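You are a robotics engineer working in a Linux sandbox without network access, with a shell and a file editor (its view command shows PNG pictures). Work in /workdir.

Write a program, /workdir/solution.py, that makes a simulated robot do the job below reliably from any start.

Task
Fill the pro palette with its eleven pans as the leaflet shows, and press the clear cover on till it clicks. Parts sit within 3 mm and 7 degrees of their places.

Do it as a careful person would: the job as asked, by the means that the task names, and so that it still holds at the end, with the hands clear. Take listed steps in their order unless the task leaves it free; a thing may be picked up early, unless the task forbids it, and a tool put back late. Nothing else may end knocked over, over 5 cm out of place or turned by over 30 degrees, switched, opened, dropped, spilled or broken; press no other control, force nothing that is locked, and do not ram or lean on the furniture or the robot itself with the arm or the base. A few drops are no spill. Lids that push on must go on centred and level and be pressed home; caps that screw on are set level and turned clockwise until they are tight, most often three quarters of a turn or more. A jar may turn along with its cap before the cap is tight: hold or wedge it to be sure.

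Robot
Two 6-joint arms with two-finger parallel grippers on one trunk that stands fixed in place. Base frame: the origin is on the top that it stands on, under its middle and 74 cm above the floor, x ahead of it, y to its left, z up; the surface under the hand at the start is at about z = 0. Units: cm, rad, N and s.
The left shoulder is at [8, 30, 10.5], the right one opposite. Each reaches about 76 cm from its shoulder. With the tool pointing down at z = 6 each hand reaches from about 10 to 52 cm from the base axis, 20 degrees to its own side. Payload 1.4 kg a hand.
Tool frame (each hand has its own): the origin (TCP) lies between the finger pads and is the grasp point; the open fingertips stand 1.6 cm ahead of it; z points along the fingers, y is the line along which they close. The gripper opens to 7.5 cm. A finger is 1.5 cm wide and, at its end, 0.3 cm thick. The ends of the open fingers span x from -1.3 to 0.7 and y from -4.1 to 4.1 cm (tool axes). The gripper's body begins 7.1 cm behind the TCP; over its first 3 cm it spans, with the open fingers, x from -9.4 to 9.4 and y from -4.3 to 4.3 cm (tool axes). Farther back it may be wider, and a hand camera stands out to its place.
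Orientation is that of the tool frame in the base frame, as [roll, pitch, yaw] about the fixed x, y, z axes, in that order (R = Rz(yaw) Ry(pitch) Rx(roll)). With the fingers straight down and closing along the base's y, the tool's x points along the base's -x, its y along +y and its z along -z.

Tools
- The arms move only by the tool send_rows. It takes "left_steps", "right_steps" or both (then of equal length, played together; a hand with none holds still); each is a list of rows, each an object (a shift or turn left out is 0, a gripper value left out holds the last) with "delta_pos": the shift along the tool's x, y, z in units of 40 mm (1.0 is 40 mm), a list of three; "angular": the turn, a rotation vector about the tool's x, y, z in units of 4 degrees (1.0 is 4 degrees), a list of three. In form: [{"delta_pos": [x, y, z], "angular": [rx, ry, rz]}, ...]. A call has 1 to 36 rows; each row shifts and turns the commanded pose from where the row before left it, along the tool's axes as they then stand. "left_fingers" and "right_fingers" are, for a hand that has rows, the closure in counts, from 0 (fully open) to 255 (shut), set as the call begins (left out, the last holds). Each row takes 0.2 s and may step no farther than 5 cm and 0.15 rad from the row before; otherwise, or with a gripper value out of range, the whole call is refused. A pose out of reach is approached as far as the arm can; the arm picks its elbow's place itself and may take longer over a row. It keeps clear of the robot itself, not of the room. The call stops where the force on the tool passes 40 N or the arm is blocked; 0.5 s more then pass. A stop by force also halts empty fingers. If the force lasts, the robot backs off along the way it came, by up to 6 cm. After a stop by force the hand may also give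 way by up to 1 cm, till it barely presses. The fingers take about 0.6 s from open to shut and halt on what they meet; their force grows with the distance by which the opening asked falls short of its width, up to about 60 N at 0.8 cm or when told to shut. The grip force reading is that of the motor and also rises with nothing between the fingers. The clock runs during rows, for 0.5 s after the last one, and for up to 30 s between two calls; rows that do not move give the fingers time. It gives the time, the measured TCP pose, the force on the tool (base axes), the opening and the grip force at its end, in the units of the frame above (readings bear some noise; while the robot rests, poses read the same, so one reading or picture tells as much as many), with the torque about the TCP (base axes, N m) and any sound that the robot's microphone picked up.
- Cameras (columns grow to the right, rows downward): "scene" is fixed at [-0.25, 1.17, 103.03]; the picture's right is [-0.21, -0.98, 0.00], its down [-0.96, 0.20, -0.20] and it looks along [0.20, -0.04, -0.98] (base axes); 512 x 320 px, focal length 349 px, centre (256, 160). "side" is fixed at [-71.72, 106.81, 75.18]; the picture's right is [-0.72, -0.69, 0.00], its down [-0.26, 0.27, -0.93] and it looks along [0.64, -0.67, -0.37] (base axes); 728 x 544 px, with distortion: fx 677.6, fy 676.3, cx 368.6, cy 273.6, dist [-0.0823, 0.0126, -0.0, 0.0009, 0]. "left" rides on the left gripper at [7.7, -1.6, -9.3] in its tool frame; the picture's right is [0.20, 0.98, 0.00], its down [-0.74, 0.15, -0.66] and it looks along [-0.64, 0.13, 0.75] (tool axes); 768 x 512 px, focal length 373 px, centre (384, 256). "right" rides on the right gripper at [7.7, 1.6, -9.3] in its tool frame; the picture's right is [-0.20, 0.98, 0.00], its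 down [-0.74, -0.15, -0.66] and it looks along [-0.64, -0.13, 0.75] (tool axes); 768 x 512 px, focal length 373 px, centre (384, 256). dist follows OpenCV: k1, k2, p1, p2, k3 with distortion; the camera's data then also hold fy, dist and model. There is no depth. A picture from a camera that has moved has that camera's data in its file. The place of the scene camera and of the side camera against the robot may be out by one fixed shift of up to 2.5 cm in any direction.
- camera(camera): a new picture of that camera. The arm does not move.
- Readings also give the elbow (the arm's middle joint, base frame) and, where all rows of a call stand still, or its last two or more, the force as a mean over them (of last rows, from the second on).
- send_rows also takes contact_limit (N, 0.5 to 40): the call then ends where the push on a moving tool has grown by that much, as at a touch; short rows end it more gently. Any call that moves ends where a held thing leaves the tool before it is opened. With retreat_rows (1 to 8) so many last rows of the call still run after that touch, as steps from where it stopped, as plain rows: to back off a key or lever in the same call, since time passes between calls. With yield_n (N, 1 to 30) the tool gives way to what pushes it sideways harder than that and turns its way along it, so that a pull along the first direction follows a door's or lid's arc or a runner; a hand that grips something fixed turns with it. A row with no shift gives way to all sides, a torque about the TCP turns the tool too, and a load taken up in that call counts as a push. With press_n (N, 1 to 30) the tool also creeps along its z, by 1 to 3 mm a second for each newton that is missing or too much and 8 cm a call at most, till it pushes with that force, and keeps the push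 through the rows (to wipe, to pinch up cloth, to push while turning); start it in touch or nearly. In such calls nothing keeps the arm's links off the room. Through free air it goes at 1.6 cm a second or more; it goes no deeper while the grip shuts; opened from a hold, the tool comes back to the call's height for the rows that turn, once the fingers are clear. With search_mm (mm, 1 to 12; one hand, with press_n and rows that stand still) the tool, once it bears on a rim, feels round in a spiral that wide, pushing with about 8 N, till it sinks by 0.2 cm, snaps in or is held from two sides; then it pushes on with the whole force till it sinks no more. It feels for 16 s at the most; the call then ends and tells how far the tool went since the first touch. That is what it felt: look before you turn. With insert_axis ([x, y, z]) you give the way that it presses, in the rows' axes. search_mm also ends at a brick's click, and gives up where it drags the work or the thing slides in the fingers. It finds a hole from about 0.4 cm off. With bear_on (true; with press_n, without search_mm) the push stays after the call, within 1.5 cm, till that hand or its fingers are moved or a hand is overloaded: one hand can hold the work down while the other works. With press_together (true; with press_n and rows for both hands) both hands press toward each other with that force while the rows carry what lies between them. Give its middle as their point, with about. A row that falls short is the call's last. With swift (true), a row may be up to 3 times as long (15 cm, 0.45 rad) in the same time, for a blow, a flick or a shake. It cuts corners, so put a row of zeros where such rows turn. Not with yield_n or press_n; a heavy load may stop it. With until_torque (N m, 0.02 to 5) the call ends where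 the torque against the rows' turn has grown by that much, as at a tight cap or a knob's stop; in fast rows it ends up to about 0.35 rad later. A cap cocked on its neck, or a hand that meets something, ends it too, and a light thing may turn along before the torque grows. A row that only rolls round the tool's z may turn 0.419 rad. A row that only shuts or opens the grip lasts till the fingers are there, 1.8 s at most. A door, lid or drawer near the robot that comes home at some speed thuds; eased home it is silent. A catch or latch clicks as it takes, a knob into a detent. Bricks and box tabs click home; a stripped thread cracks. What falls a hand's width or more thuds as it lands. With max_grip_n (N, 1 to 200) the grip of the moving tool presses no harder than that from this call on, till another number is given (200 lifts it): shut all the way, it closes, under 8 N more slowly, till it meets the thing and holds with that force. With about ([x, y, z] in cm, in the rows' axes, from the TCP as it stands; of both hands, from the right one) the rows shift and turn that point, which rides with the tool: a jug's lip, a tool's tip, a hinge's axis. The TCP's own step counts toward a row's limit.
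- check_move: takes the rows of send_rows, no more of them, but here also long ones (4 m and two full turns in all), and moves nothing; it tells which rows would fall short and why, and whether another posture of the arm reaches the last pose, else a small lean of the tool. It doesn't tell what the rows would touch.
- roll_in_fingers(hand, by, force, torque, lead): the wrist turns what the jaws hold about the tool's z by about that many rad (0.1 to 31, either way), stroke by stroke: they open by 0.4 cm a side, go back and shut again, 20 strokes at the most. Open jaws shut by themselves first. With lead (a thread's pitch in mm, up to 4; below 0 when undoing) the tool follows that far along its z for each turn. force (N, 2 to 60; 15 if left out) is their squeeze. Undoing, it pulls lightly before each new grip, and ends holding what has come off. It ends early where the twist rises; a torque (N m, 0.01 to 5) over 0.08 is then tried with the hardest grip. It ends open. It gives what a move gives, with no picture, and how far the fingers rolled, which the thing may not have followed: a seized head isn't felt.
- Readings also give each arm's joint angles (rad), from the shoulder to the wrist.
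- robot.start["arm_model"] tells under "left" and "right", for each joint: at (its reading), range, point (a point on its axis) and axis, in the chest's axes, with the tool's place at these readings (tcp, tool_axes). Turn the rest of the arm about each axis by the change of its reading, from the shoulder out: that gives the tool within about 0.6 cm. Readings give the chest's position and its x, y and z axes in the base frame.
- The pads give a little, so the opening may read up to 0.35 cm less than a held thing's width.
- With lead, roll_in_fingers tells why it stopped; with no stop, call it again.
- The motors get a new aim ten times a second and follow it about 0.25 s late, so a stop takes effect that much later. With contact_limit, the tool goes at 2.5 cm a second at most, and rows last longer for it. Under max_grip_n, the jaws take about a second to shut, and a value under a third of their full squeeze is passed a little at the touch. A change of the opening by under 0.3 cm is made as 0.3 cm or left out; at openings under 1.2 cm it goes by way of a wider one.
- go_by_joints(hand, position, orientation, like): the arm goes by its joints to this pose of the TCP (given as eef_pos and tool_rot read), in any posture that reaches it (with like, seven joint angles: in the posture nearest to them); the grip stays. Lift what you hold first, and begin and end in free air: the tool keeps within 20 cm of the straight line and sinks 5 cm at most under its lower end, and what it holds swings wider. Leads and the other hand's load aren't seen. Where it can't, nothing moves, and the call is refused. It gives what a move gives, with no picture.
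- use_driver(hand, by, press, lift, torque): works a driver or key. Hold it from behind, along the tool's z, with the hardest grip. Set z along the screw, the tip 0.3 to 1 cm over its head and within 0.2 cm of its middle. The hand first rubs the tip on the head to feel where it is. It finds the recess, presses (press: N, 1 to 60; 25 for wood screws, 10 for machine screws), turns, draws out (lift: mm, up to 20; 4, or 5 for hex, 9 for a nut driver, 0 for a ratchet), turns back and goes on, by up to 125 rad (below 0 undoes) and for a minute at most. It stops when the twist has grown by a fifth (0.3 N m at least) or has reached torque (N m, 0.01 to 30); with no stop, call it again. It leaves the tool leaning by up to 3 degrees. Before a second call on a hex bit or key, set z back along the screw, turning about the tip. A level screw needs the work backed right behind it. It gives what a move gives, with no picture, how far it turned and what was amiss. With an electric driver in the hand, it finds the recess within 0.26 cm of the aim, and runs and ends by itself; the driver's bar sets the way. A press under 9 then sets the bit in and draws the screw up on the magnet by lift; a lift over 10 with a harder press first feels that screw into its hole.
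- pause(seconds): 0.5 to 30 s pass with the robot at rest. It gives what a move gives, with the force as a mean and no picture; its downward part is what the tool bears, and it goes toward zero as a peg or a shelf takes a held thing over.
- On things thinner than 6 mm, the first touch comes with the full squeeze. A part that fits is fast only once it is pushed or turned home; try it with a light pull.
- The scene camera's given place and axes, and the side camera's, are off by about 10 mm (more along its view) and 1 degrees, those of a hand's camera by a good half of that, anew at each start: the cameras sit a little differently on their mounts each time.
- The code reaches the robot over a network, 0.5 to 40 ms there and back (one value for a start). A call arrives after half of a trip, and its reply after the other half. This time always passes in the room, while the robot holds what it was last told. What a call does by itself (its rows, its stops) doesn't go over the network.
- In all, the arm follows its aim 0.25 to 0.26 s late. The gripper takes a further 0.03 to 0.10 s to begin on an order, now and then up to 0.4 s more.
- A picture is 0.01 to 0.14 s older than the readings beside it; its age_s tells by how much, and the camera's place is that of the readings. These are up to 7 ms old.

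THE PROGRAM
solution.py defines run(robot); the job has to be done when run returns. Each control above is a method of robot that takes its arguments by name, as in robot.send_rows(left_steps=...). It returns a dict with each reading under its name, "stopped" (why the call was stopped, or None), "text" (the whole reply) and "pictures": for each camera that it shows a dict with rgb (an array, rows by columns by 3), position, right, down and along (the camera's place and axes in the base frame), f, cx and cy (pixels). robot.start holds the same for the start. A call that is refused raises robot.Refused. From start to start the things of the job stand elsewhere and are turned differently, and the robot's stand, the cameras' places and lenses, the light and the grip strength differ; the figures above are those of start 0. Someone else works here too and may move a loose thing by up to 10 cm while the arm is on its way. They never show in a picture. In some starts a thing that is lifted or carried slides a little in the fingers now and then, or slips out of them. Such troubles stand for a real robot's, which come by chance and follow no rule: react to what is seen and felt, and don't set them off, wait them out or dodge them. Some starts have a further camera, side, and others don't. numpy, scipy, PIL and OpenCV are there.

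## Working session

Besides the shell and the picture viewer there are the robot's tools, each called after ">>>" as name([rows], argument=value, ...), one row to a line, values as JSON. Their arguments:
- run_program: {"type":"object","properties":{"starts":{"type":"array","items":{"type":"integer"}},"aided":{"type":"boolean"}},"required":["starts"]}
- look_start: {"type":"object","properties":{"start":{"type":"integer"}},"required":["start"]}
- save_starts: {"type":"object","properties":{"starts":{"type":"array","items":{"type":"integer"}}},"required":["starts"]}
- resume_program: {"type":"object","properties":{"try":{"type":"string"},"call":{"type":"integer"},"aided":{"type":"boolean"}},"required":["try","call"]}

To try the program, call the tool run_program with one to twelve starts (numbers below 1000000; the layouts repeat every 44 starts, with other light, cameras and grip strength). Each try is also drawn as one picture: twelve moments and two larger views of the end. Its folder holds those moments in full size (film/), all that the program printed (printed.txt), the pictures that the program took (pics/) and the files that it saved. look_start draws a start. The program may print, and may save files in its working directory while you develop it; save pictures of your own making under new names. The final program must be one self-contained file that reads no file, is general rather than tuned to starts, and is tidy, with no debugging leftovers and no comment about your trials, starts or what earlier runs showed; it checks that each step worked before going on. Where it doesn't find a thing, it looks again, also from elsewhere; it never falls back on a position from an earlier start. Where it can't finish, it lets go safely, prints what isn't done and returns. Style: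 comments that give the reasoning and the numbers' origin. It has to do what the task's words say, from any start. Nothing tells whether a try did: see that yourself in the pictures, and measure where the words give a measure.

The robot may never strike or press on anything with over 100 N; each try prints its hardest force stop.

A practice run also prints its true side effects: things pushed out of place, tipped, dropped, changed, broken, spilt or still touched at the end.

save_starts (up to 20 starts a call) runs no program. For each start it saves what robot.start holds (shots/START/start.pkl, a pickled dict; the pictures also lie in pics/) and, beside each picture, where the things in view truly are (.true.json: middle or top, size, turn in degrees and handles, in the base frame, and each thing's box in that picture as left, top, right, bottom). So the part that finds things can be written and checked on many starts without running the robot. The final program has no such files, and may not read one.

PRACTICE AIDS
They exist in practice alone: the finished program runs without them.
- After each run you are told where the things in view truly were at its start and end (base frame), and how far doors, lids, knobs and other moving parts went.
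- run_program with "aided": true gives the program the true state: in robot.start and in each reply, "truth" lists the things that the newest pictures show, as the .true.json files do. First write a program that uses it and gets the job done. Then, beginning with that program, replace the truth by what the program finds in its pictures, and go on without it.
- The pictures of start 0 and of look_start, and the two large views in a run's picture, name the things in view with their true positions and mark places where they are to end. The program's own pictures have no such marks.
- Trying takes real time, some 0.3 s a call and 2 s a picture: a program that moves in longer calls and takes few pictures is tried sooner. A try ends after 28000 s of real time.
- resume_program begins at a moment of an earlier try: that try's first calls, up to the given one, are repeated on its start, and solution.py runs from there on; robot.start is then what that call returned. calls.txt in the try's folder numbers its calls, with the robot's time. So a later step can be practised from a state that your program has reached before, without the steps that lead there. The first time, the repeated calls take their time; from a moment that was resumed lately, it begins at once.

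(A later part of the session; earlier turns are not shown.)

```bash
cd /workdir; cat src/f_plan.py
```

```text
# ---------------------------------------------------------------- keeping clear of things
# An arm and what it holds are a set of balls (x, y, z, radius). Everything else is a block with
# rounded upright edges. The robot's own sizes come from the tool's description and from where
# check_move says that the arm would meet the robot's body; they agree with that to about 3 mm.

TRAVEL_HEIGHT = 5.2  # of fingertips and held things: 1 cm over the cover's handle, the highest thing that lies about
PLATE_EDGE = 39.5    # how far the arms' plates reach to each side
WORK_HALF = 58       # the table is free for this far to each side of the palette
LEAFLET_MARGIN = 1.2  # its place is known to about that
OWN_MARGIN = 0.5     # from the robot's body, as a command leads the arm by about that


@functools.cache
def hand_balls(hand, gap):
    slices = ((1.3, 0.15, 0.17, (0.42, 0, -0.42)), (0.95, 0.18, 0.2, (0.4, -0.15, -0.7)), (0.6, 0.21, 0.22, (0.37, -0.35, -1.05)),
              (-0.4, 0.3, 0.32, (0.3, -0.8, -1.9)), (-1.5, 0.42, 0.45, (0.2, -1.3, -2.8)),
              (-3.2, 0.8, 0.85, (-0.1, -2.1, -4.1)), (-5.3, 1.2, 1.3, (-0.6, -3.3, -6)))
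    fingers = [[x, s * (y + gap / 2), z, radius] for s in (1, -1) for z, y, radius, xs in slices for x in xs]
    body = [[x, y, -6.6, 0.6] for x in (-9, -6.75, -4.5, -2.25, 0) for y in (-3.85, -1.3, 1.3, 3.85) if x in (-9, 0) or abs(y) > 3]
    body += [[x, y, -9, 1.3] for x in (-8.1, -4.5, -1) for y in (-3, 3)] + [[-3.5, 0, z, 3.5] for z in (-11, -14, -17)]
    camera = [[8.6, -1.9 * SIDE[hand], -10.7, 1.5], [4.7, -SIDE[hand], -11, 0.8], [1, 0, -12, 0.8]]
    return np.array(fingers + body + camera)


def tool_balls(hand, gap, held=None, hold=None):
    balls = hand_balls(hand, round(gap, 1))
    if held is None:
        return balls
    points = apply(hold, held.hull())
    return np.vstack([balls, np.c_[points, np.full(len(points), 0.01)]])


def arm_balls(hand, joints, in_tool):
    """The balls of the hand and forearm, and those of the shoulder and upper arm."""
    tool, p, axes = chain(hand, joints)
    wrist = [[*(p[4] + SIDE[hand] * d * axes[4]), 3.1] for d in (4.4, 6.8)] + [[*p[3], 3.6], [*(p[3] + p[4]) / 2, 3.3]]
    forearm = [[*(p[3] + t * (p[2] - p[3]) + [0, 0, 3 * t]), 3.6 + t] for t in (0.2, 0.4, 0.6, 0.8, 1)]
    upper = [[*(0.8 * p[1] + 0.2 * p[0] - [0, 0, 0.9]), 5.6], [*(p[1] + 0.134 * (p[2] - p[1])), 4.9]]
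    upper += [[*(p[1] + t * (p[2] - p[1])), 3.8] for t in (0.3, 0.4, 0.5, 0.6, 0.75)]
    return np.vstack([np.c_[apply(tool, in_tool[:, :3]), in_tool[:, 3]], wrist, forearm]), np.array(upper)


def block(top, half, height, radius=0.0, margin=0.0):
    """An obstacle that hangs `height` under the pose `top`; `margin` is to be kept from it."""
    return inv(top @ shift(z=-height / 2)), np.array([half[0] - radius, half[1] - radius, height / 2, radius, margin])


def blocks_of(part, margin=0.0):
    blocks = [block(part.pose, part.half, part.height, part.half[0] * part.is_round, margin)]
    if part.is_cover:
        blocks.append(block(part.pose @ shift(z=HANDLE_HEIGHT), HANDLE_HALF, HANDLE_HEIGHT, 0, margin))
    return blocks


def floor(height):
    return block(shift(z=height), (300, 300), 50)


@functools.cache
def robot_blocks():
    """The scene camera's post (foot, collar and leaning pole) and the arms' plates."""
    post = [block(shift(z=5.3), (5.45, 5.45), 6, 5.45), block(shift(z=9.9), (3.4, 3.4), 6, 3.4),
            block(shift(0.45, 0, 8) @ frame(ry(-0.35)) @ shift(z=45), (2.3, 2.3), 45, 2.3)]
    return post + [block(shift(*shoulder(hand)[:2], 5.1), (3.2, 10.3), 6, 3.2, 1.35) for hand in SIDE]


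def distances(points, blocks):
    """From each point to each block, less the block's margin."""
    poses, sizes = (np.array(column) for column in zip(*blocks))
    out = np.abs(np.einsum("bij,pj->pbi", poses[:, :3, :3], points) + poses[:, :3, 3]) - sizes[:, :3]
    level_, upright = out[..., :2], out[..., 2]
    level_ = np.linalg.norm(np.maximum(level_, 0), axis=2) + np.minimum(level_.max(2), 0) - sizes[:, 3]
    return np.hypot(np.maximum(level_, 0), np.maximum(upright, 0)) + np.minimum(np.maximum(level_, upright), 0) - sizes[:, 4]


def between(a, b):
    """The least distance between two sets of balls."""
    return (np.linalg.norm(a[:, None, :3] - b[:, :3], axis=2) - a[:, 3:] - b[:, 3]).min()


class Room:
    """What one arm, with these balls in its tool frame, has to keep clear of."""

    def __init__(self, arm, in_tool, blocks, other_arm):
        self.arm, self.in_tool, self.blocks, self.other_arm = arm, in_tool, blocks, other_arm

    def from_robot(self, balls, upper):
        return min((distances(balls[:, :3], robot_blocks()) - balls[:, 3:]).min(), between(balls[:len(self.in_tool)], upper))

    def clearance(self, joints):
        balls, upper = arm_balls(self.arm.hand, joints, self.in_tool)
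        own = self.from_robot(balls, upper)
        if own < 4:  # the controller guards the robot's body too, and it goes by the motors' readings
            own = min(own, self.from_robot(*arm_balls(self.arm.hand, self.arm.reading(joints), self.in_tool)) - OWN_MARGIN)
        return min(own, (distances(balls[:, :3], self.blocks) - balls[:, 3:]).min(), between(np.vstack([balls, upper]), self.other_arm) - 2)

    def leg(self, a, b):
        """A way that is straight in the joints, but with the tool's height changing evenly."""
        hand = self.arm.hand
        start, end = forward(hand, a), forward(hand, b)
        count = int(max(np.linalg.norm(jacobian(hand, q, T[:3, 3])[:3] @ (b - a)) for q, T in ((a, start), (b, end))) / 2.6)
        count, path = max(count, int(np.abs(b - a).max() / 0.09), pieces(start, end, 2.6, 0.09)), []
        for t in np.arange(1, count) / count:
            T = forward(hand, a + t * (b - a))
            T[2, 3] = start[2, 3] + t * (end[2, 3] - start[2, 3])
            joints = self.arm.solve(T, 0.0)
            path.append(a + t * (b - a) if joints is None else joints)
        return path + [b]

    def route(self, goal):
        """The shortest clear way from where the arm is, by some handy poses; or None."""
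        hand, nodes, sideways = self.arm.hand, [self.arm.joints, goal], []
        for end in nodes[:2]:
            T, swing = forward(hand, end), -SIDE[hand] * end[0]
            poses = [shift(z=rise) @ T for rise in (2, 6)]
            for radius, z, roll in itertools.product((22, 31), (9, 13), {0, *(round(SIDE[hand] * q[5], 1) for q in nodes[:2])}):
                poses.append(around(hand, swing, radius, z, roll))
            nodes += [joints for joints in map(self.arm.solve, poses) if joints is not None]
            sideways += [shift(*away * way[:2], rise) @ T for way in circle(1, 0, 8)[0] for away, rise in ((3, 1), (8, 3))]
        return self.shortest(nodes) or self.shortest(nodes + [joints for joints in map(self.arm.solve, sideways) if joints is not None])

    def shortest(self, nodes):
        """From the first of these joint angles to the second. A leg is checked only once a best way wants it."""
        # The arm cuts corners by up to 1 cm; less is accepted only where an end itself has less.
        room = np.minimum([self.clearance(joints) for joints in nodes], 1.0)
        length = np.linalg.norm((np.array(nodes)[:, None] - np.array(nodes)) * [3, 3, 3, 1, 1, 0.6], axis=2) + 0.1
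        length[2 + np.flatnonzero(room[2:] < min(room[:2].max(), 0.6))] = np.inf

        @functools.cache
        def clear(i, j):
            path = self.leg(nodes[i], nodes[j])
            return path if all(self.clearance(joints) > min(room[i], room[j]) - 0.2 for joints in path) else None

        for _ in range(400):
            before, legs = dijkstra(length, indices=0, return_predecessors=True)[1], [(1, None)]
            if before[1] < 0:
                return None
            while legs[0][0] != 0:
                legs.insert(0, (before[legs[0][0]], legs[0][0]))
            blocked = next((leg for leg in legs[:-1] if clear(*leg) is None), None)
            if blocked is None:
                return [joints for leg in legs[:-1] for joints in clear(*leg) + [nodes[leg[1]]]]
            length[blocked] = np.inf
        return None


# ---------------------------------------------------------------- ways to grip a part

class Grip:
    """`hold` is the part's pose in the tool frame, `width` what lies between the pads, `gap` their
    opening on the way down; `cost` is what speaks against this grip."""

    def __init__(self, yaw, pitch, tip_height, width, spare, cost):
        # Pitched, a corner of the fingertip (0.55 cm from its middle) reaches lowest.
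        tip = frame(pointing_down(yaw, pitch), (0, 0, tip_height + 0.55 * abs(np.sin(pitch))))
        self.hold = inv(tip @ shift(z=-TIP))
        self.pitch, self.width, self.gap, self.cost = pitch, width, min(width + 2 * spare, FULL_GAP), cost
        # The way out, in the part's frame. Steep pitches serve in tight spots, where the hand has to back out as well.
        self.way = -pointing_down(yaw, 0.7 * pitch * (abs(pitch) > 20 * DEG))[:, 2]


def grips_of(part):
    if part.is_cover:  # by the handle, best lengthwise, as the pads then leave it least play
        return [Grip(k * np.pi / 2, pitch * DEG, 0.3, 2 * HANDLE_HALF[1 - k % 2], 0.9, k % 2 + abs(pitch) / 10)
                for k in range(4) for pitch in (0, 10, -10, 20)]
    # A seated pan stands out by 0.8 cm: the fingertips may reach down 0.65 cm of that.
    yaws = np.arange(24) * np.pi / 12 if part.is_round else np.arange(4) * np.pi / 2
    return [Grip(yaw, pitch * DEG, -depth, 2 * part.half[1 - round(yaw / (np.pi / 2)) % 2], spare, cost + (pitch / 20) ** 2)
            for yaw in yaws for pitch in (0, *np.outer((8, 15, 22, 29, 36, 43, 50), (1, -1)).flat)
            for depth, spare, cost in ((0.65, 0.8, 0), (0.65, 0.4, 0.5), (0.45, 0.25, 2))]
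```

```bash
cd /workdir; cat src/g_scene.py; sed -n 1,300p src/h_job.py
```

```text
# ---------------------------------------------------------------- what is known of the table

class Scene:
    """Where everything was last seen, and what that means for the arms."""

    def __init__(self, calibration):
        self.calibration = calibration
        self.pans = make_pans()
        self.cover = Part("cover", GOLD, CASE_HALF, COVER_HEIGHT, (0, 0))
        self.leaflet, self.leaflet_margin = None, LEAFLET_MARGIN
        # A wall may stand right beside an arm's plate. This much (cm to each side) is known to be free.
        self.free = {hand: PLATE_EDGE for hand in SIDE}

    @property
    def parts(self):
        return self.pans + [self.cover]

    @property
    def has_palette(self):
        return self.calibration.palette_guess is not None

    def seat_of(self, part):
        return self.calibration.palette @ part.seat

    def tall_blocks(self):
        blocks = []
        for hand, s in SIDE.items():
            free = max(self.free[hand], s * self.calibration.palette[1, 3] + WORK_HALF if self.has_palette else 0)
            blocks.append(block(shift(0, s * (free + 50), 100), (150, 50), 150))
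        if self.leaflet is None:  # till it is found, nothing goes farther ahead than the fingers stood at the start
            return blocks + [block(shift(72, 0, 14), (26, 100), 14), block(shift(77, 0, 30), (26, 100), 16)]
        sheet = self.leaflet @ frame(ry(LEAFLET_LEAN)) @ shift(2, 0, LEAFLET_LENGTH)
        return blocks + [block(sheet, (2, LEAFLET_HALF), LEAFLET_LENGTH, 0, self.leaflet_margin)]

    def ground_blocks(self, sunk=0.0):
        palette = shift(z=-sunk) @ level(self.calibration.palette)
        return [floor(-sunk), block(palette @ shift(BOARD_MIDDLE, 0, BOARD_TOP - PALETTE_TOP), BOARD_HALF, 3),
                block(palette @ shift(z=-0.05), CASE_HALF, 3),
                block(palette @ shift(z=1.4 - PALETTE_TOP), np.add(CASE_HALF, 0.9), 3)]  # its brackets, 1.4 cm high

    def part_blocks(self, but):
        for part in self.parts:
            if part.seated:
                part.pose = self.seat_of(part)
        return [b for part in self.parts if part is not but and part.pose is not None for b in blocks_of(part)]

    def ground(self, point):
        """The height of what a thing would lie on there."""
        x, y, _ = apply(inv(self.calibration.palette), point)
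        if abs(x) < CASE_HALF[0] and abs(y) < CASE_HALF[1]:
            return PALETTE_TOP
        return BOARD_TOP if abs(x - BOARD_MIDDLE) < BOARD_HALF[0] and abs(y) < BOARD_HALF[1] else 0.0

    def hidden(self, eye, points):
        """Whether the leaflet stands between the eye and a point, or the point is off the work table."""
        points = np.asarray(points)
        off_table = self.has_palette and np.abs(points[..., 1] - self.calibration.palette[1, 3]) > WORK_HALF - 5
        if self.leaflet is None:
            return off_table | (points[..., 0] > 44)
        back = inv(self.leaflet @ frame(ry(LEAFLET_LEAN)))
        eye, points = apply(back, eye), apply(back, points)
        crossing = eye + (points - eye) * (eye[0] / np.minimum(eye[0] - points[..., :1], -1e-6))
        return off_table | (points[..., 0] > 0) & (np.abs(crossing[..., 1]) < LEAFLET_HALF + 0.5)

    def sight(self, camera, mask, points):
        """How well a camera there would show each point: 1 up to 28 cm away, 0 from 55 cm on."""
        P = apply(inv(camera), points)
        shown = (P[:, 2] > 3) & visible(mask, project(P)) & ~self.hidden(camera[:3, 3], points)
        return shown * np.clip((55 - np.linalg.norm(P, axis=1)) / 27, 0, 1)

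    def see_palette(self, view, mask, afresh=False):
        """Fits the palette, if it shows, and lets the calibration learn from it."""
        calibration, state = self.calibration, (view.hand, view.q, view.slack)
        good = lambda fit: fit is not None and fit.match > 0.7 and fit.seen > 80
        fit = None
        if self.has_palette:
            guess = calibration.predict(*state)[0]
            fit = fit_palette(view, self.pans, guess, mask, (7, 4, 2, 2))
            if fit.seen > 200 and fit.match < 0.8:
                fit = max(fit, refit_palette(view, self.pans, guess, mask), key=lambda fit: fit.match)
        if afresh and not good(fit):
            fit = find_palette(view, self.pans)
        if not good(fit):
            return False
        if not self.has_palette:
            calibration.place_palette(view.camera @ fit.pose)
        if calibration.surprise(*state, fit) > 7:
            if fit.match < 0.8 or fit.seen < 200:
                return False
            calibration.loosen_palette(1.0)
        calibration.update(*state, fit)
        return True

    def see_parts(self, view, parts):
        """Notes where these parts lie, if the view shows them better than before or elsewhere."""
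        camera = view.camera
        fits = find_pans(view, [part for part in parts if not part.is_cover], self.ground, self.hidden)
        if self.cover in parts:
            fit = None
            if self.cover.pose is not None:
                fit = fit_cover(view, inv(camera) @ self.cover.pose, [1, 1, 0.6, 0.06, 0.06, 0.08], (16, 12, 8, 5, 3, 2, 2))
            if fit is None or (fit.seen > 100 and fit.match < 0.65):
                fit = find_cover(view, workplace(1.2), BOARD_TOP + COVER_HEIGHT)
            if fit is None:  # it may have fallen onto the palette
                fit = find_cover(view, self.calibration.palette[:2, 3] + grid(span(13, 1.2), span(17, 1.2)), PALETTE_TOP + COVER_HEIGHT)
            if fit is not None and fit.match > 0.65 and fit.seen > 100:
                fits[self.cover] = fit
        for part, fit in fits.items():
            pose, doubt = camera @ fit.pose, 0.02 * np.linalg.norm(fit.pose[:3, 3]) + spread_of(fit)
            moved = (part.pose is not None and np.linalg.norm((pose - part.pose)[:3, 3]) > doubt + part.doubt + 1
                     and self.sight(camera, view.mask, part.pose[None, :3, 3])[0] > 0.5)
            if doubt < part.doubt or moved:
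                part.note(pose, doubt)

    def misfit(self, part, pose):
        """How far a part at this pose is from home: sideways, upward, tilted, turned."""
        off = inv(self.seat_of(part)) @ pose
        foot = apply(off, [0, 0, -part.height])
        turn = 0.0 if part.is_round else wrap(yaw_of(off), part.symmetry[1])
        return np.hypot(foot[0], foot[1]), off[2, 3], tilt_of(off), abs(turn)

    def is_home(self, view, part):
        """Whether the view shows the part in its seat. Off it, a pan is 0.6 cm higher or leans by 6 degrees and more."""
        guess = inv(view.camera) @ self.seat_of(part)
        if part.is_cover:
            fit = fit_cover(view, guess, [0.3, 0.3, 0.3, 0.03, 0.03, 0.03], (8, 5, 3, 2, 2))
        else:
            fit = fit_pan(view, part, guess, 0.08, 0.3, 0.1, (7, 4, 2, 2))
        aside, above, tilt, turn = self.misfit(part, view.camera @ fit.pose)
        return fit.match > 0.7 and aside < 0.25 and -0.45 < above < 0.2 and tilt < (2 if part.is_cover else 5) * DEG and turn < 5 * DEG


# ---------------------------------------------------------------- the job

GRIP_FORCE = 40    # N; holds a pan against the seating push, and is well within what its metal takes
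RELAY_COST = 6     # against the other costs: putting a pan down on the way beats seating it at a stretch
RELEASE = 0.35     # each finger opens this far; 1 cm lies between neighbouring pans, and a finger takes 0.4


def strain(arm, T):
    """What speaks against working at T: far out the arm sags and sticks more, and the wrist's roll has ends."""
    joints = arm.solve(T)
    if joints is None:
        return np.inf
    radius = radius_of(arm.hand, T)
    return (max(radius - 36, 20 - radius, 0) / 8) ** 2 + 0.3 * joints[5] ** 2


class Job:
    def __init__(self, robot):
        self.robot, self.calibration = robot, Calibration()
        self.scene = Scene(self.calibration)
        self.arms = [Arm(robot, hand, self.calibration) for hand in SIDE]
        for arm, partner in zip(self.arms, self.arms[::-1]):
            arm.partner = partner
            # Where an arm stands there is no wall.
            balls = np.vstack(arm_balls(arm.hand, arm.joints, tool_balls(arm.hand, arm.gap)))
            self.scene.free[arm.hand] = max(PLATE_EDGE, np.max(SIDE[arm.hand] * balls[:, 1] + balls[:, 3]) + 1)
        self.parked = set()
        self.survey = []   # the views taken to get a first idea of the table
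        self.tried = []    # (part, arm, grip, tool pose) of the attempts that didn't work out
        self.attempt = None  # and of the one under way

    # ------------------------------------------------------------ getting about

    def room(self, arm, in_tool, blocks):
        """For planning ahead: the other arm will be at rest by then."""
        other = arm.partner
        balls = arm_balls(other.hand, inverse(other.hand, self.rest_pose(other)), tool_balls(other.hand, FULL_GAP))
        return Room(arm, in_tool, self.scene.tall_blocks() + blocks, np.vstack(balls))

    def rest_pose(self, arm):
        return around(arm.hand, 0, 23, 13)

    def travel(self, arm, T, gap=None):
        """Takes the tool to T over everything that lies on the table, with the other arm out of the way."""
        if arm.partner not in self.parked:
            self.park(arm.partner)
        self.parked.discard(arm)
        self.go(arm, T, gap)

    def park(self, arm):
        self.go(arm, self.rest_pose(arm))
        self.parked.add(arm)

    def go(self, arm, T, gap=None):
        in_tool = tool_balls(arm.hand, max(arm.gap, gap or 0), arm.held, arm.hold)
        low = [floor(TRAVEL_HEIGHT - 1)] + (self.scene.part_blocks(arm.held) if self.scene.has_palette else [])
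        other = arm.partner
        room = Room(arm, in_tool, self.scene.tall_blocks() + low, np.vstack(arm_balls(other.hand, other.joints, tool_balls(other.hand, other.gap))))
        goal = arm.solve(T, 0.0)
        path = None if goal is None or room.clearance(goal) < -0.2 else room.route(goal)
        if path is None:
            raise Setback(f"there is no clear way for the {arm.hand} arm")
        arm.follow(path, gap=gap)

    def lowest(self, arm, T, hold=None, part=None):
        """The height of the fingertips or of the held part's lowest point, with the tool at T."""
        balls = tool_balls(arm.hand, 3, part, hold)
        return (apply(T, balls[:, :3])[:, 2] - balls[:, 3]).min()

    def lifted(self, arm, T, hold=None, part=None, way=UP):
        """T, raised this way till the fingertips and the held part are at travel height, and by 2.5 cm at least."""
        return frame(p=way / max(way[2], 0.3) * max(TRAVEL_HEIGHT + 0.1 - self.lowest(arm, T, hold, part), 2.5)) @ T

    def rise(self, arm, way=UP):
        """Straight out of the work, first slowly."""
        start = arm.tool
        clear = frame(p=1.2 * way) @ start
        top = self.lifted(arm, start, arm.hold, arm.held, way)
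        try:
            path = arm.straight(start, clear, 0.4) + arm.straight(clear, top, 1.2)
        except Setback:  # at the end of its reach the shoulder can still lift the whole arm
            path = [arm.dipped(arm.joints, np.zeros(3), z) for z in np.linspace(start[2, 3], top[2, 3], 7)[1:]]
        arm.follow(path)

    def effort(self, arm, T, gap, part, top, tolerance=0.0):
        """What speaks against the way from `top` down to T; infinite if it isn't clear or in reach."""
        path = [arm.solve(T + t * (top - T)) for t in (0, 0.12, 0.3, 0.6, 1)]
        if any(joints is None for joints in path):
            return np.inf
        # Far from the palette heights are some millimetres out. The part itself tells where the ground is.
        sunk = 0.0
        if arm.held is None and np.linalg.norm((T - part.pose)[:3, 3]) < 3:
            sunk = np.clip(self.scene.ground(part.pose[:3, 3]) - apply(part.pose, part.hull())[:, 2].min(), 0, 0.6)
        room = self.room(arm, tool_balls(arm.hand, gap), self.scene.ground_blocks(sunk) + self.scene.part_blocks(part))
        clearance = min(map(room.clearance, path))
        return np.inf if clearance < -tolerance else strain(arm, T) + 4 * max(0.4 - clearance, 0)

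    # ------------------------------------------------------------ looking

    def look(self, arm, afresh=False):
        view = View(arm, self.robot.camera(camera=arm.hand)["pictures"][arm.hand]["rgb"])
        mask = view.mask.copy()
        if arm.held is not None:
            view.shows_hold = self.see_hold(arm, view)
            if not arm.held.is_cover:
                cover_up(mask, apply(inv(self.calibration.mount(arm.hand)) @ arm.hold, arm.held.hull(0.15)))
        view.shows_palette = self.scene.see_palette(view, mask, afresh)
        return view

    def see_hold(self, arm, view):
        """Measures how the part sits in the fingers; it may have slid or pivoted since."""
        part, mount = arm.held, self.calibration.mount(arm.hand)

        def fit_from(hold):
            if part.is_cover:
                return fit_cover(view, inv(mount) @ hold, [0.3, 0.3, 0.3, 0.06, 0.06, 0.06], (14, 8, 5, 3, 2, 2))
            return fit_pan(view, part, inv(mount) @ hold, 0.4, 0.5, 0.12, (10, 6, 3, 2, 2), held=True)

        fit = fit_from(arm.hold)
        if fit.match < 0.85:
            pivots = (0, 0.06, -0.06, 0.15, -0.15) if part.is_cover else (0, 0.3, -0.3, 0.6, -0.6)
            guesses = [shift(x, 0, TIP + z) @ frame(ry(pivot)) @ shift(z=-TIP) @ arm.hold
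                       for x in (0, 0.5, -0.5) for z in (0, 0.4, -0.4) for pivot in pivots]
            other = fit_from(mount @ max(map(fit_from, guesses), key=lambda fit: fit.match).pose)
            between_pads = abs((mount @ other.pose)[1, 3]) < 0.2 and abs((mount @ other.pose)[1, 2]) < 0.1
            if between_pads and other.match > max(0.75, fit.match + 0.08):
                fit = other
        if fit.match > 0.6:
            arm.hold = mount @ frame(fit.pose[:3, :3], fit.pose[:3, 3] * arm.stretch)
        return fit.match > 0.6

    def loose_parts(self):
        return [part for part in self.scene.parts if not part.seated and all(part is not arm.held for arm in self.arms)]

    def lookouts(self):
        """(arm, tool pose, camera pose, mask) from which to look over the table with shut fingers."""
        found = []
        for arm in self.arms:
            mount = self.calibration.mount(arm.hand)
            mask = cv2.dilate(finger_mask(mount, 0), np.ones((41, 41), np.uint8))
            mask[:20] = mask[:, :25] = mask[:, -25:] = 1
            for inward, radius, roll, (z, pitch) in itertools.product(
                    range(-75, 80, 15), (20, 26, 33, 40), (0, 50, -50, 100, -100), ((13, 0), (15, 14), (9, -10))):
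                T = around(arm.hand, -SIDE[arm.hand] * inward * DEG, radius, z, roll * DEG, pitch * DEG)
                if arm.solve(T, 0.12) is not None:
                    found.append((arm, T, T @ mount, mask))
        return found

    def look_from_best(self, worth, afresh=False):
        """Goes to the best lookout that can be reached, as worth(arm, T, camera, mask) has it, and looks."""
        ranked = sorted(((worth(*lookout), i) for i, lookout in enumerate(self.lookouts)), reverse=True)
        tries = 0
        for value, i in ranked:
            arm, T, _, _ = self.lookouts[i]
            if value <= 0 or tries == 4:
                break
            if self.room(arm, tool_balls(arm.hand, FULL_GAP), []).clearance(inverse(arm.hand, T)) > 1.5:
                try:
                    self.travel(arm, T, gap=0)
                    return self.look(arm, afresh)
                except Setback:
                    tries += 1
        return None

    def views_round(self, centre, spread, count, earlier=(), afresh=False):
        """Yields views, each showing as much as it can of what the ones before it haven't, near `centre` first."""
        places = np.c_[workplace(2.5), np.full(len(workplace(2.5)), BOARD_TOP + PAN_HEIGHT)]
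        chance = np.exp(-0.5 * (np.linalg.norm(places[:, :2] - centre[:2], axis=1) / spread) ** 2) + 1e-3
        for view in earlier:
            chance *= 1 - 0.9 * self.scene.sight(view.camera, view.mask, places)
        for _ in range(count):
            view = self.look_from_best(lambda arm, T, camera, mask: (0.7 if arm in self.parked else 1)
                                       * chance @ self.scene.sight(camera, mask, places), afresh)
            if view is None:
                return
            chance *= 1 - 0.9 * self.scene.sight(view.camera, view.mask, places)
            yield view

    def palette_sight(self, camera, mask):
        """How well a camera there would show the palette's wells."""
        wells = np.array([self.scene.seat_of(pan)[:3, 3] for pan in self.scene.pans])
        return self.scene.sight(camera, mask, wells)

    def calibrate(self, arm, count):
        """Looks at the palette from where the filter is least sure of how it will appear."""
        def worth(other, T, camera, mask):
            sight = self.palette_sight(camera, mask) if other is arm and not any(T is S for S in used) else [0]
            if np.min(sight) == 0:
                return 0
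            seen, H = self.calibration.predict(arm.hand, inverse(arm.hand, T), np.zeros(6))
            noise = np.square([0.03] * 3 + [0.002] * 3) * (np.linalg.norm(seen[:3, 3]) / 22) ** 4
            return np.linalg.slogdet(H @ self.calibration.P @ H.T / noise + np.eye(6))[1]

        used, good = [], 0
        for _ in range(count + 3):
            view = self.look_from_best(worth, afresh=True)
            if view is None:
                break
            self.survey.append(view)
            used.append(min((T for other, T, _, _ in self.lookouts if other is arm), key=lambda T: np.linalg.norm(to_vector(inv(T) @ arm.tool) * [1, 1, 1, 9, 9, 9])))
            good += view.shows_palette
            if good == count:
                break

    def find_mounts(self):
        """Each camera's seat on its hand, from the open fingers in its picture."""
        for arm in self.arms:
            rgb = self.robot.start["pictures"][arm.hand]["rgb"]
            for inward in (0, 0.5, 1, None):
                fit = fit_mount(arm.hand, prepare(rgb), arm.gap)
                if fit.match > 0.75:
                    break
                if inward is None:
                    raise Setback(f"the {arm.hand} camera doesn't show its fingers")
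                self.travel(arm, around(arm.hand, -SIDE[arm.hand] * inward, 24, 10), FULL_GAP)  # before another background
                rgb = self.robot.camera(camera=arm.hand)["pictures"][arm.hand]["rgb"]
            self.calibration.mounts[arm.hand] = inv(fit.pose)
            self.survey.append(View(arm, rgb))

    def get_bearings(self):
        scene = self.scene
        self.find_mounts()
        for view in self.views_round(np.array([28.0, 0]), 20, 16, afresh=True):
            self.survey.append(view)
            if scene.has_palette:
                break
        else:
            raise Setback("the palette wasn't found")
        palette = self.calibration.palette
        for arm, count in zip(sorted(self.arms, key=lambda arm: radius_of(arm.hand, palette)), (4, 3)):
            self.calibrate(arm, count)
        scene.leaflet = find_leaflet(self.survey)
        if scene.leaflet is None:
            for view in self.views_round(palette[:3, 3] + [18, 0, 0], 10, 4):  # it stands behind the board
                self.survey.append(view)
                scene.leaflet = find_leaflet(self.survey)
                if scene.leaflet is not None:
                    break
        for view in self.survey:
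            scene.see_parts(view, scene.parts)
        if any(part.pose is None for part in scene.parts):
            for view in self.views_round(palette[:3, 3], 28, 16, self.survey):
                scene.see_parts(view, scene.parts)
                if all(part.pose is not None for part in scene.parts):
                    break

    def find_again(self, part, closely=False):
        """Searches for a part, first round where it last was."""
        centre = (self.calibration.palette if part.pose is None else part.pose)[:3, 3]
        spread = 28 if part.pose is None else 2 if closely else 8
        part.pose, part.doubt = None, np.inf
        for view in self.views_round(centre, spread, 14):
            self.scene.see_parts(view, self.loose_parts())
            if part.pose is not None:
                return
        raise Setback(f"the {part.name} wasn't found")

    # ------------------------------------------------------------ picking up

    def seatings(self, arm, part, hold):
        """(strain, turn) of each way to turn the part in its seat that is in reach, best first."""
        seat = self.scene.seat_of(part)
        found = [(strain(arm, seat @ frame(rz(turn)) @ inv(hold)), turn) for turn in part.symmetry]
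        return sorted(option for option in found if option[0] < np.inf)

    def best_seating(self, arm, part, hold, width):
        """(effort, turn) of the best of them that leaves the fingers room."""
        best = (np.inf, 0.0)
        for least, turn in self.seatings(arm, part, hold):
            if least >= best[0]:
                break
            T = self.scene.seat_of(part) @ frame(rz(turn)) @ inv(hold)
            best = min(best, (self.effort(arm, T, width + 2 * RELEASE, part, self.lifted(arm, T, hold, part)), turn))
        return best

    def above(self, arm, part, grip):
        """Where the way down to a grip begins, at travel height."""
        return self.lifted(arm, part.pose @ inv(grip.hold), way=part.pose[:3, :3] @ grip.way)

    def bad_luck(self, part, arm, grip, T):
        """What earlier failures say against a grip: much if it is nearly the same, a little if it is of the same kind."""
        alike = lambda S: np.linalg.norm((S - T)[:3, 3]) < 2 and np.trace(S[:3, :3].T @ T[:3, :3]) > 1 + 2 * np.cos(25 * DEG)
        return sum(5 * alike(S) + (g.width == grip.width) + (g.pitch == grip.pitch) / 2 for p, a, g, S in self.tried if p is part and a is arm)

    def choose_grip(self, part):
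        """(arm, grip, direct): the best way to take the part, and whether that hand can seat it as it is; or None."""
        @functools.cache
        def seat_cost(arm, kind, exact):
            grip = kinds[kind]
            cost = self.best_seating(arm, part, grip.hold, grip.width) if exact else min(self.seatings(arm, part, grip.hold), default=[np.inf])
            return 1.5 * cost[0] + (grip.pitch / (12 * DEG)) ** 2

        options, kinds = [], {}
        for arm, grip in itertools.product(self.arms, grips_of(part)):
            T = part.pose @ inv(grip.hold)
            cost = grip.cost + self.bad_luck(part, arm, grip, T)
            least = cost + strain(arm, T)
```

```bash
cd /workdir; sed -n 300,600p src/h_job.py
```

```text
            least = cost + strain(arm, T)
            if least < np.inf:
                kind = (grip.pitch, grip.width, round(grip.hold[2, 3], 2))
                kinds.setdefault(kind, grip)
                options.append((least + min(seat_cost(arm, kind, False), RELAY_COST), cost, arm, grip, kind))
        best = (np.inf, None)
        for least, cost, arm, grip, kind in sorted(options, key=lambda option: option[0]):
            if least >= best[0] - 0.8:
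                break
            cost += self.effort(arm, part.pose @ inv(grip.hold), grip.gap, part, self.above(arm, part, grip))
            if cost < best[0]:
                onward = seat_cost(arm, kind, True)
                if cost + min(onward, RELAY_COST) < best[0]:
                    best = (cost + min(onward, RELAY_COST), (arm, grip, onward < RELAY_COST))
        return best[1]

    def make_room(self, part):
        """No grip is clear. Its place may be known too roughly, or a neighbour or the leaflet is too near."""
        self.find_again(part, closely=True)
        if self.choose_grip(part) is not None:
            return
        self.scene.leaflet_margin = LEAFLET_MARGIN / 3
        if self.choose_grip(part) is not None:
            return
        apart = lambda other: distances(part.hull(), blocks_of(other)).min()
        for other in sorted((other for other in self.loose_parts() if other is not part and other.pose is not None), key=apart):
            if apart(other) < 6 and self.choose_grip(other) is not None:
                return self.put_down(self.pick(other)[0])
        raise Setback(f"the {part.name} can't be gripped where it lies")

    def descend(self, arm, part, grip):
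        """Takes the open fingers down beside the part."""
        T, tip = part.pose @ inv(grip.hold), np.array([0, 0, TIP])
        near = part.pose @ frame(p=grip.way / grip.way[2] * (2.0 if part.is_cover else 1.2)) @ inv(grip.hold)
        for _ in range(4):  # just over it, till the fingers are sure to pass its sides
            arm.line(near, 1.0)
            along, across, above = np.abs(apply(inv(near) @ arm.tool, tip) - tip)
            if across < 0.05 + (grip.gap - grip.width) / 8 and max(along, above) < 0.25:
                break
        arm.line(T, 0.4, free=False)
        for _ in range(3):  # the elbow is apt to stick and then jump, so the shoulder alone sets the depth right
            miss = apply(arm.tool, tip) - apply(T, tip)
            if not 0.12 < abs(miss[2]) < 0.55:
                break
            arm.follow([arm.dipped(arm.joints, tip, apply(T, tip)[2])], free=False)
        miss = apply(arm.tool, tip) - apply(T, tip)
        if abs(miss[2]) > 0.3 or np.hypot(*miss[:2]) > 0.5:
            raise Setback(f"the fingers didn't get down beside the {part.name}")

    def pick(self, part):
        """Returns the arm that holds the part, lifted, and whether it is to seat it itself."""
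        for _ in range(6):
            if part.doubt == np.inf:
                self.find_again(part)
            choice = self.choose_grip(part)
            if choice is None:
                self.make_room(part)
                continue
            arm, grip, direct = choice
            self.attempt = (part, arm, grip, part.pose @ inv(grip.hold))
            self.travel(arm, self.above(arm, part, grip), grip.gap)
            expected, part.doubt = part.pose, np.inf
            self.scene.see_parts(self.look(arm), self.loose_parts())
            T, top = part.pose @ inv(grip.hold), self.above(arm, part, grip)
            if part.doubt < np.inf and pieces(expected, part.pose, 1.5, 0.25) == 1 and self.effort(arm, T, grip.gap, part, top, 0.06) < np.inf:
                break
            if part.doubt == np.inf:  # it has been moved, or glare hides it from here
                self.tried.append(self.attempt)
        else:
            raise Setback(f"no way to grip the {part.name} was found")
        self.descend(arm, part, grip)
        hold = inv(arm.tool) @ part.pose
        hold[1, 3] = 0  # the fingers centre it
        arm.stay(6, gap=0, max_grip_n=GRIP_FORCE)
        if not grip.width - 0.5 < arm.gap < grip.width + 0.25:
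            raise Setback(f"the fingers missed the {part.name}")
        arm.take(part, hold)
        self.rise(arm, part.pose[:3, :3] @ grip.way)
        return arm, direct

    # ------------------------------------------------------------ putting down

    def release(self, arm):
        part = arm.let_go()
        arm.stay(3, gap=arm.width + 2 * (1.0 if part.is_cover else RELEASE))
        self.rise(arm)

    def free_spots(self, part):
        """Places near the palette where the part would lie flat with room round it, the handiest first."""
        palette, size = self.calibration.palette, np.hypot(*part.half) if not part.is_round else part.half[0]
        local = np.c_[grid(span(30, 1.5), span(36, 1.5)), np.zeros(41 * 49)]
        inside = np.abs(local[:, :2] - [BOARD_MIDDLE, 0]) - BOARD_HALF
        spots = apply(level(palette), local)
        spots[:, 2] = np.where(inside.max(1) < 0, BOARD_TOP, 0) + part.height
        blocks = robot_blocks() + self.scene.tall_blocks() + self.scene.part_blocks(part) + self.scene.ground_blocks()[2:]
        room = np.minimum(distances(spots - [0, 0, 0.5], blocks).min(1) - 1, np.abs(inside.max(1))) - size
        return spots[room > 1], room[room > 1]

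    def layings(self, arm, spot):
        """Tool poses that lay the held part on this spot: flat, or else so little tilted that it will tip flat."""
        pitch = np.arcsin(np.clip(arm.hold[0, 2], -1, 1))
        for lean in (0, np.clip(pitch / 2, -0.35, 0.35), np.clip(pitch, -0.7, 0.7)):
            hold = frame(ry(lean) @ arm.hold[:3, :3], arm.hold[:3, 3])
            T = min((frame(rz(yaw), spot) @ inv(hold) for yaw in np.arange(12) * np.pi / 6), key=lambda T: strain(arm, T))
            yield shift(z=spot[2] - arm.held.height - self.lowest(arm, T, arm.hold, arm.held)) @ T, abs(lean)

    def put_down(self, arm):
        """Lays the held part where the arm nearest to the palette can take it with its fingers straight down."""
        part, seat = arm.held, self.scene.seat_of(arm.held)
        near = min(self.arms, key=lambda arm: radius_of(arm.hand, seat))
        for _ in range(3):
            spots, room = self.free_spots(part)
            reach = lambda arm: np.linalg.norm(spots[:, :2] - shoulder(arm.hand)[:2], axis=1)
            cost = (2 * (np.maximum(np.abs(reach(near) - 30) - 6, 0) / 6) ** 2 + (np.maximum(reach(arm) - 38, 0) / 6) ** 2
                    + np.linalg.norm(spots - seat[:3, 3], axis=1) / 20 + np.maximum(3 - room, 0))
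            best = (np.inf, None, None)
            for i in np.argsort(cost)[:150]:
                if cost[i] >= best[0] - 1.5:
                    break
                for T, lean in self.layings(arm, spots[i]):
                    total = cost[i] + 20 * lean + 0.3 * self.effort(
                        arm, T, arm.width + 2 * RELEASE + 0.6, part, self.lifted(arm, T, arm.hold, part))
                    best = min(best, (total, spots[i], T), key=lambda option: option[0])
                    if total < np.inf:
                        break
            _, spot, T = best
            if T is None:
                raise Setback(f"there is no room to put the {part.name} down")
            pose = T @ arm.hold
            self.travel(arm, self.lifted(arm, T, arm.hold, part))
            self.scene.see_parts(self.look(arm), self.loose_parts())
            if pieces(pose, T @ arm.hold, 0.6, 0.12) == 1 and (np.linalg.norm(self.free_spots(part)[0] - spot, axis=1) < 1.2).any():
                break
        T = shift(z=spot[2] - part.height - self.lowest(arm, T, arm.hold, part)) @ T
        arm.line(shift(z=0.8) @ T, 1.0)
        arm.line(shift(z=-0.25) @ T, 0.3, free=False)  # a little past it, to be sure of the touch
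        self.release(arm)
        part.note(level(shift(z=spot[2] - part.pose[2, 3]) @ part.pose), 1.0)

    # ------------------------------------------------------------ seating

    def seat(self, arm):
        """Lowers the held part into its seat. Returns False if this hold doesn't allow it."""
        part, scene = arm.held, self.scene
        effort, turn = self.best_seating(arm, part, arm.hold, arm.width)
        if effort == np.inf:
            return False
        aim = lambda height: scene.seat_of(part) @ shift(z=height) @ frame(rz(turn)) @ inv(arm.hold)
        misfit = lambda: scene.misfit(part, arm.tool @ arm.hold)
        self.travel(arm, self.lifted(arm, aim(0), arm.hold, part))
        if not self.look(arm).shows_hold or self.effort(arm, aim(0.3), arm.width + 2 * RELEASE, part, aim(3)) == np.inf:
            return False
        for _ in range(5):
            self.enter(arm, aim)
            if misfit()[1] > 0.15 or part.is_cover:
                self.look(arm)
            aside, above, tilt, _ = misfit()
            # Fingertips that reach farther down than a seated pan stands out meet the palette first.
            too_deep = 0 if part.is_cover else max(TIP - arm.hold[2, 3] - (PAN_HEIGHT - SEAT_DEPTH), 0)
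            if above < (0.38 if part.is_cover else 0.2 + min(too_deep, 0.15)) and aside < 0.25 and tilt < 5 * DEG:
                if not part.is_cover or self.press_home(arm):
                    self.release(arm)
                    return True
            elif abs(above - SEAT_DEPTH) < 0.35 and not part.is_cover:
                # It stands on the rim, so its height is known: that corrects its distance from the camera, 10 cm up.
                arm.stretch *= 1 + 0.6 * (above - SEAT_DEPTH + 0.04) / 10
            arm.line(aim(SEAT_DEPTH + 0.9), 0.4)
            if too_deep > 0.25:
                break
        raise Setback(f"the {part.name} didn't go into its seat")

    def enter(self, arm, aim):
        """Hovers 3 mm over the seat's rim, lines up, and dips in. The rim's chamfer catches about 1 mm."""
        foot = lambda: apply(arm.hold, [0, 0, -arm.held.height])
        entry = lambda: apply(aim(SEAT_DEPTH - 0.05), foot())

        def hover(height):
            joints = inverse(arm.hand, aim(SEAT_DEPTH - 0.05))
            return forward(arm.hand, arm.dipped(joints, foot(), entry()[2] + 0.05 + height))

        arm.follow(arm.straight(arm.tool, aim(SEAT_DEPTH + 0.9), 0.9) + arm.straight(aim(SEAT_DEPTH + 0.9), hover(0.35), 0.25))
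        self.look(arm)
        for _ in range(3):
            off = inv(hover(0.3) @ arm.hold) @ arm.tool @ arm.hold
            if abs(off[2, 3]) < 0.17 and np.hypot(*off[:2, 3]) < 0.2 and np.linalg.norm(to_vector(off)[3:]) < 0.02 / np.hypot(*arm.held.half) + 0.005:
                break
            arm.line(hover(0.3), 0.25, settle=2)
        arm.trim(foot(), entry())
        dip = [arm.dipped(arm.joints, foot(), entry()[2] + z) for z in (0.15, 0, -0.15, -0.25, -0.25)]
        arm.clicked = False
        arm.follow(dip + arm.straight(forward(arm.hand, dip[-1]), aim(-0.15), 0.2), free=False)
        self.calibration.loosen_palette(0.03)

    def press_home(self, arm):
        """Presses the cover ever harder till it clicks; catches take up to about 25 N."""
        for force in (15, 22, 30, 30):
            if arm.clicked:
                break
            arm.stay(8, press_n=force, insert_axis=(-arm.hold[:3, 2]).tolist())
        arm.resync()
        return arm.clicked

    # ------------------------------------------------------------ one part, and all of them

    def recover(self):
        """After a setback: nothing in the fingers, and the hands up."""
        for arm in self.arms:
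            for _ in range(4):
                try:
                    if self.lowest(arm, arm.tool, arm.hold, arm.held) < TRAVEL_HEIGHT - 0.5:
                        if arm.held is None:
                            arm.stay(3, gap=arm.gap + 0.8)
                        self.rise(arm)
                    if arm.held is not None:
                        self.look(arm)
                        self.put_down(arm)
                    break
                except Setback as why:
                    print("Setback:", why)

    def install(self, part):
        for _ in range(8):
            self.attempt, self.scene.leaflet_margin = None, LEAFLET_MARGIN
            if any(arm.held is not None for arm in self.arms):
                raise Setback("a part can't be put down")
            try:
                arm, direct = self.pick(part)
                if direct and self.seat(arm):
                    view = self.look(arm)
                    part.seated = self.scene.is_home(view, part)
                    if part.seated:
                        return
                    self.scene.see_parts(view, [part])
                    raise Setback(f"the {part.name} doesn't sit right")
                self.put_down(arm)
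            except Setback as why:
                print("Setback:", why)
                if self.attempt is not None:
                    self.tried.append(self.attempt)
                self.recover()

    def inspect(self):
        """Looks the palette over once more; a pan that two views show out of its seat is done again."""
        doubtful = np.array([pan.seated for pan in self.scene.pans])
        used = []
        for _ in range(3):
            if doubtful.any():
                view = self.look_from_best(lambda arm, T, camera, mask: doubtful @ self.palette_sight(camera, mask)
                                           * (1 - np.linalg.norm((camera - self.calibration.palette)[:3, 3]) / 60)
                                           * all(np.linalg.norm((camera - earlier)[:3, 3]) > 5 for earlier in used))
                if view is not None:
                    used.append(view.camera)
                    doubtful &= [not self.scene.is_home(view, pan) for pan in self.scene.pans]
        for pan in itertools.compress(self.scene.pans, doubtful):
            pan.seated, pan.doubt = False, np.inf

    def do(self):
        self.get_bearings()
        for _ in range(3):
            for pan in self.scene.pans:
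                if not pan.seated:
                    self.install(pan)
            self.inspect()
            if all(pan.seated for pan in self.scene.pans):
                self.install(self.scene.cover)
                return


def run(robot):
    job = Job(robot)
    try:
        job.do()
    except Setback as why:
        print("Giving up:", why)
        job.recover()
    for arm in job.arms:
        try:
            job.park(arm)
        except Setback as why:
            print("Not at rest:", why)
    missing = [part.name for part in job.scene.parts if not part.seated]
    print("Not in place: " + ", ".join(missing) if missing else "The palette is filled and its cover has clicked on.")
```

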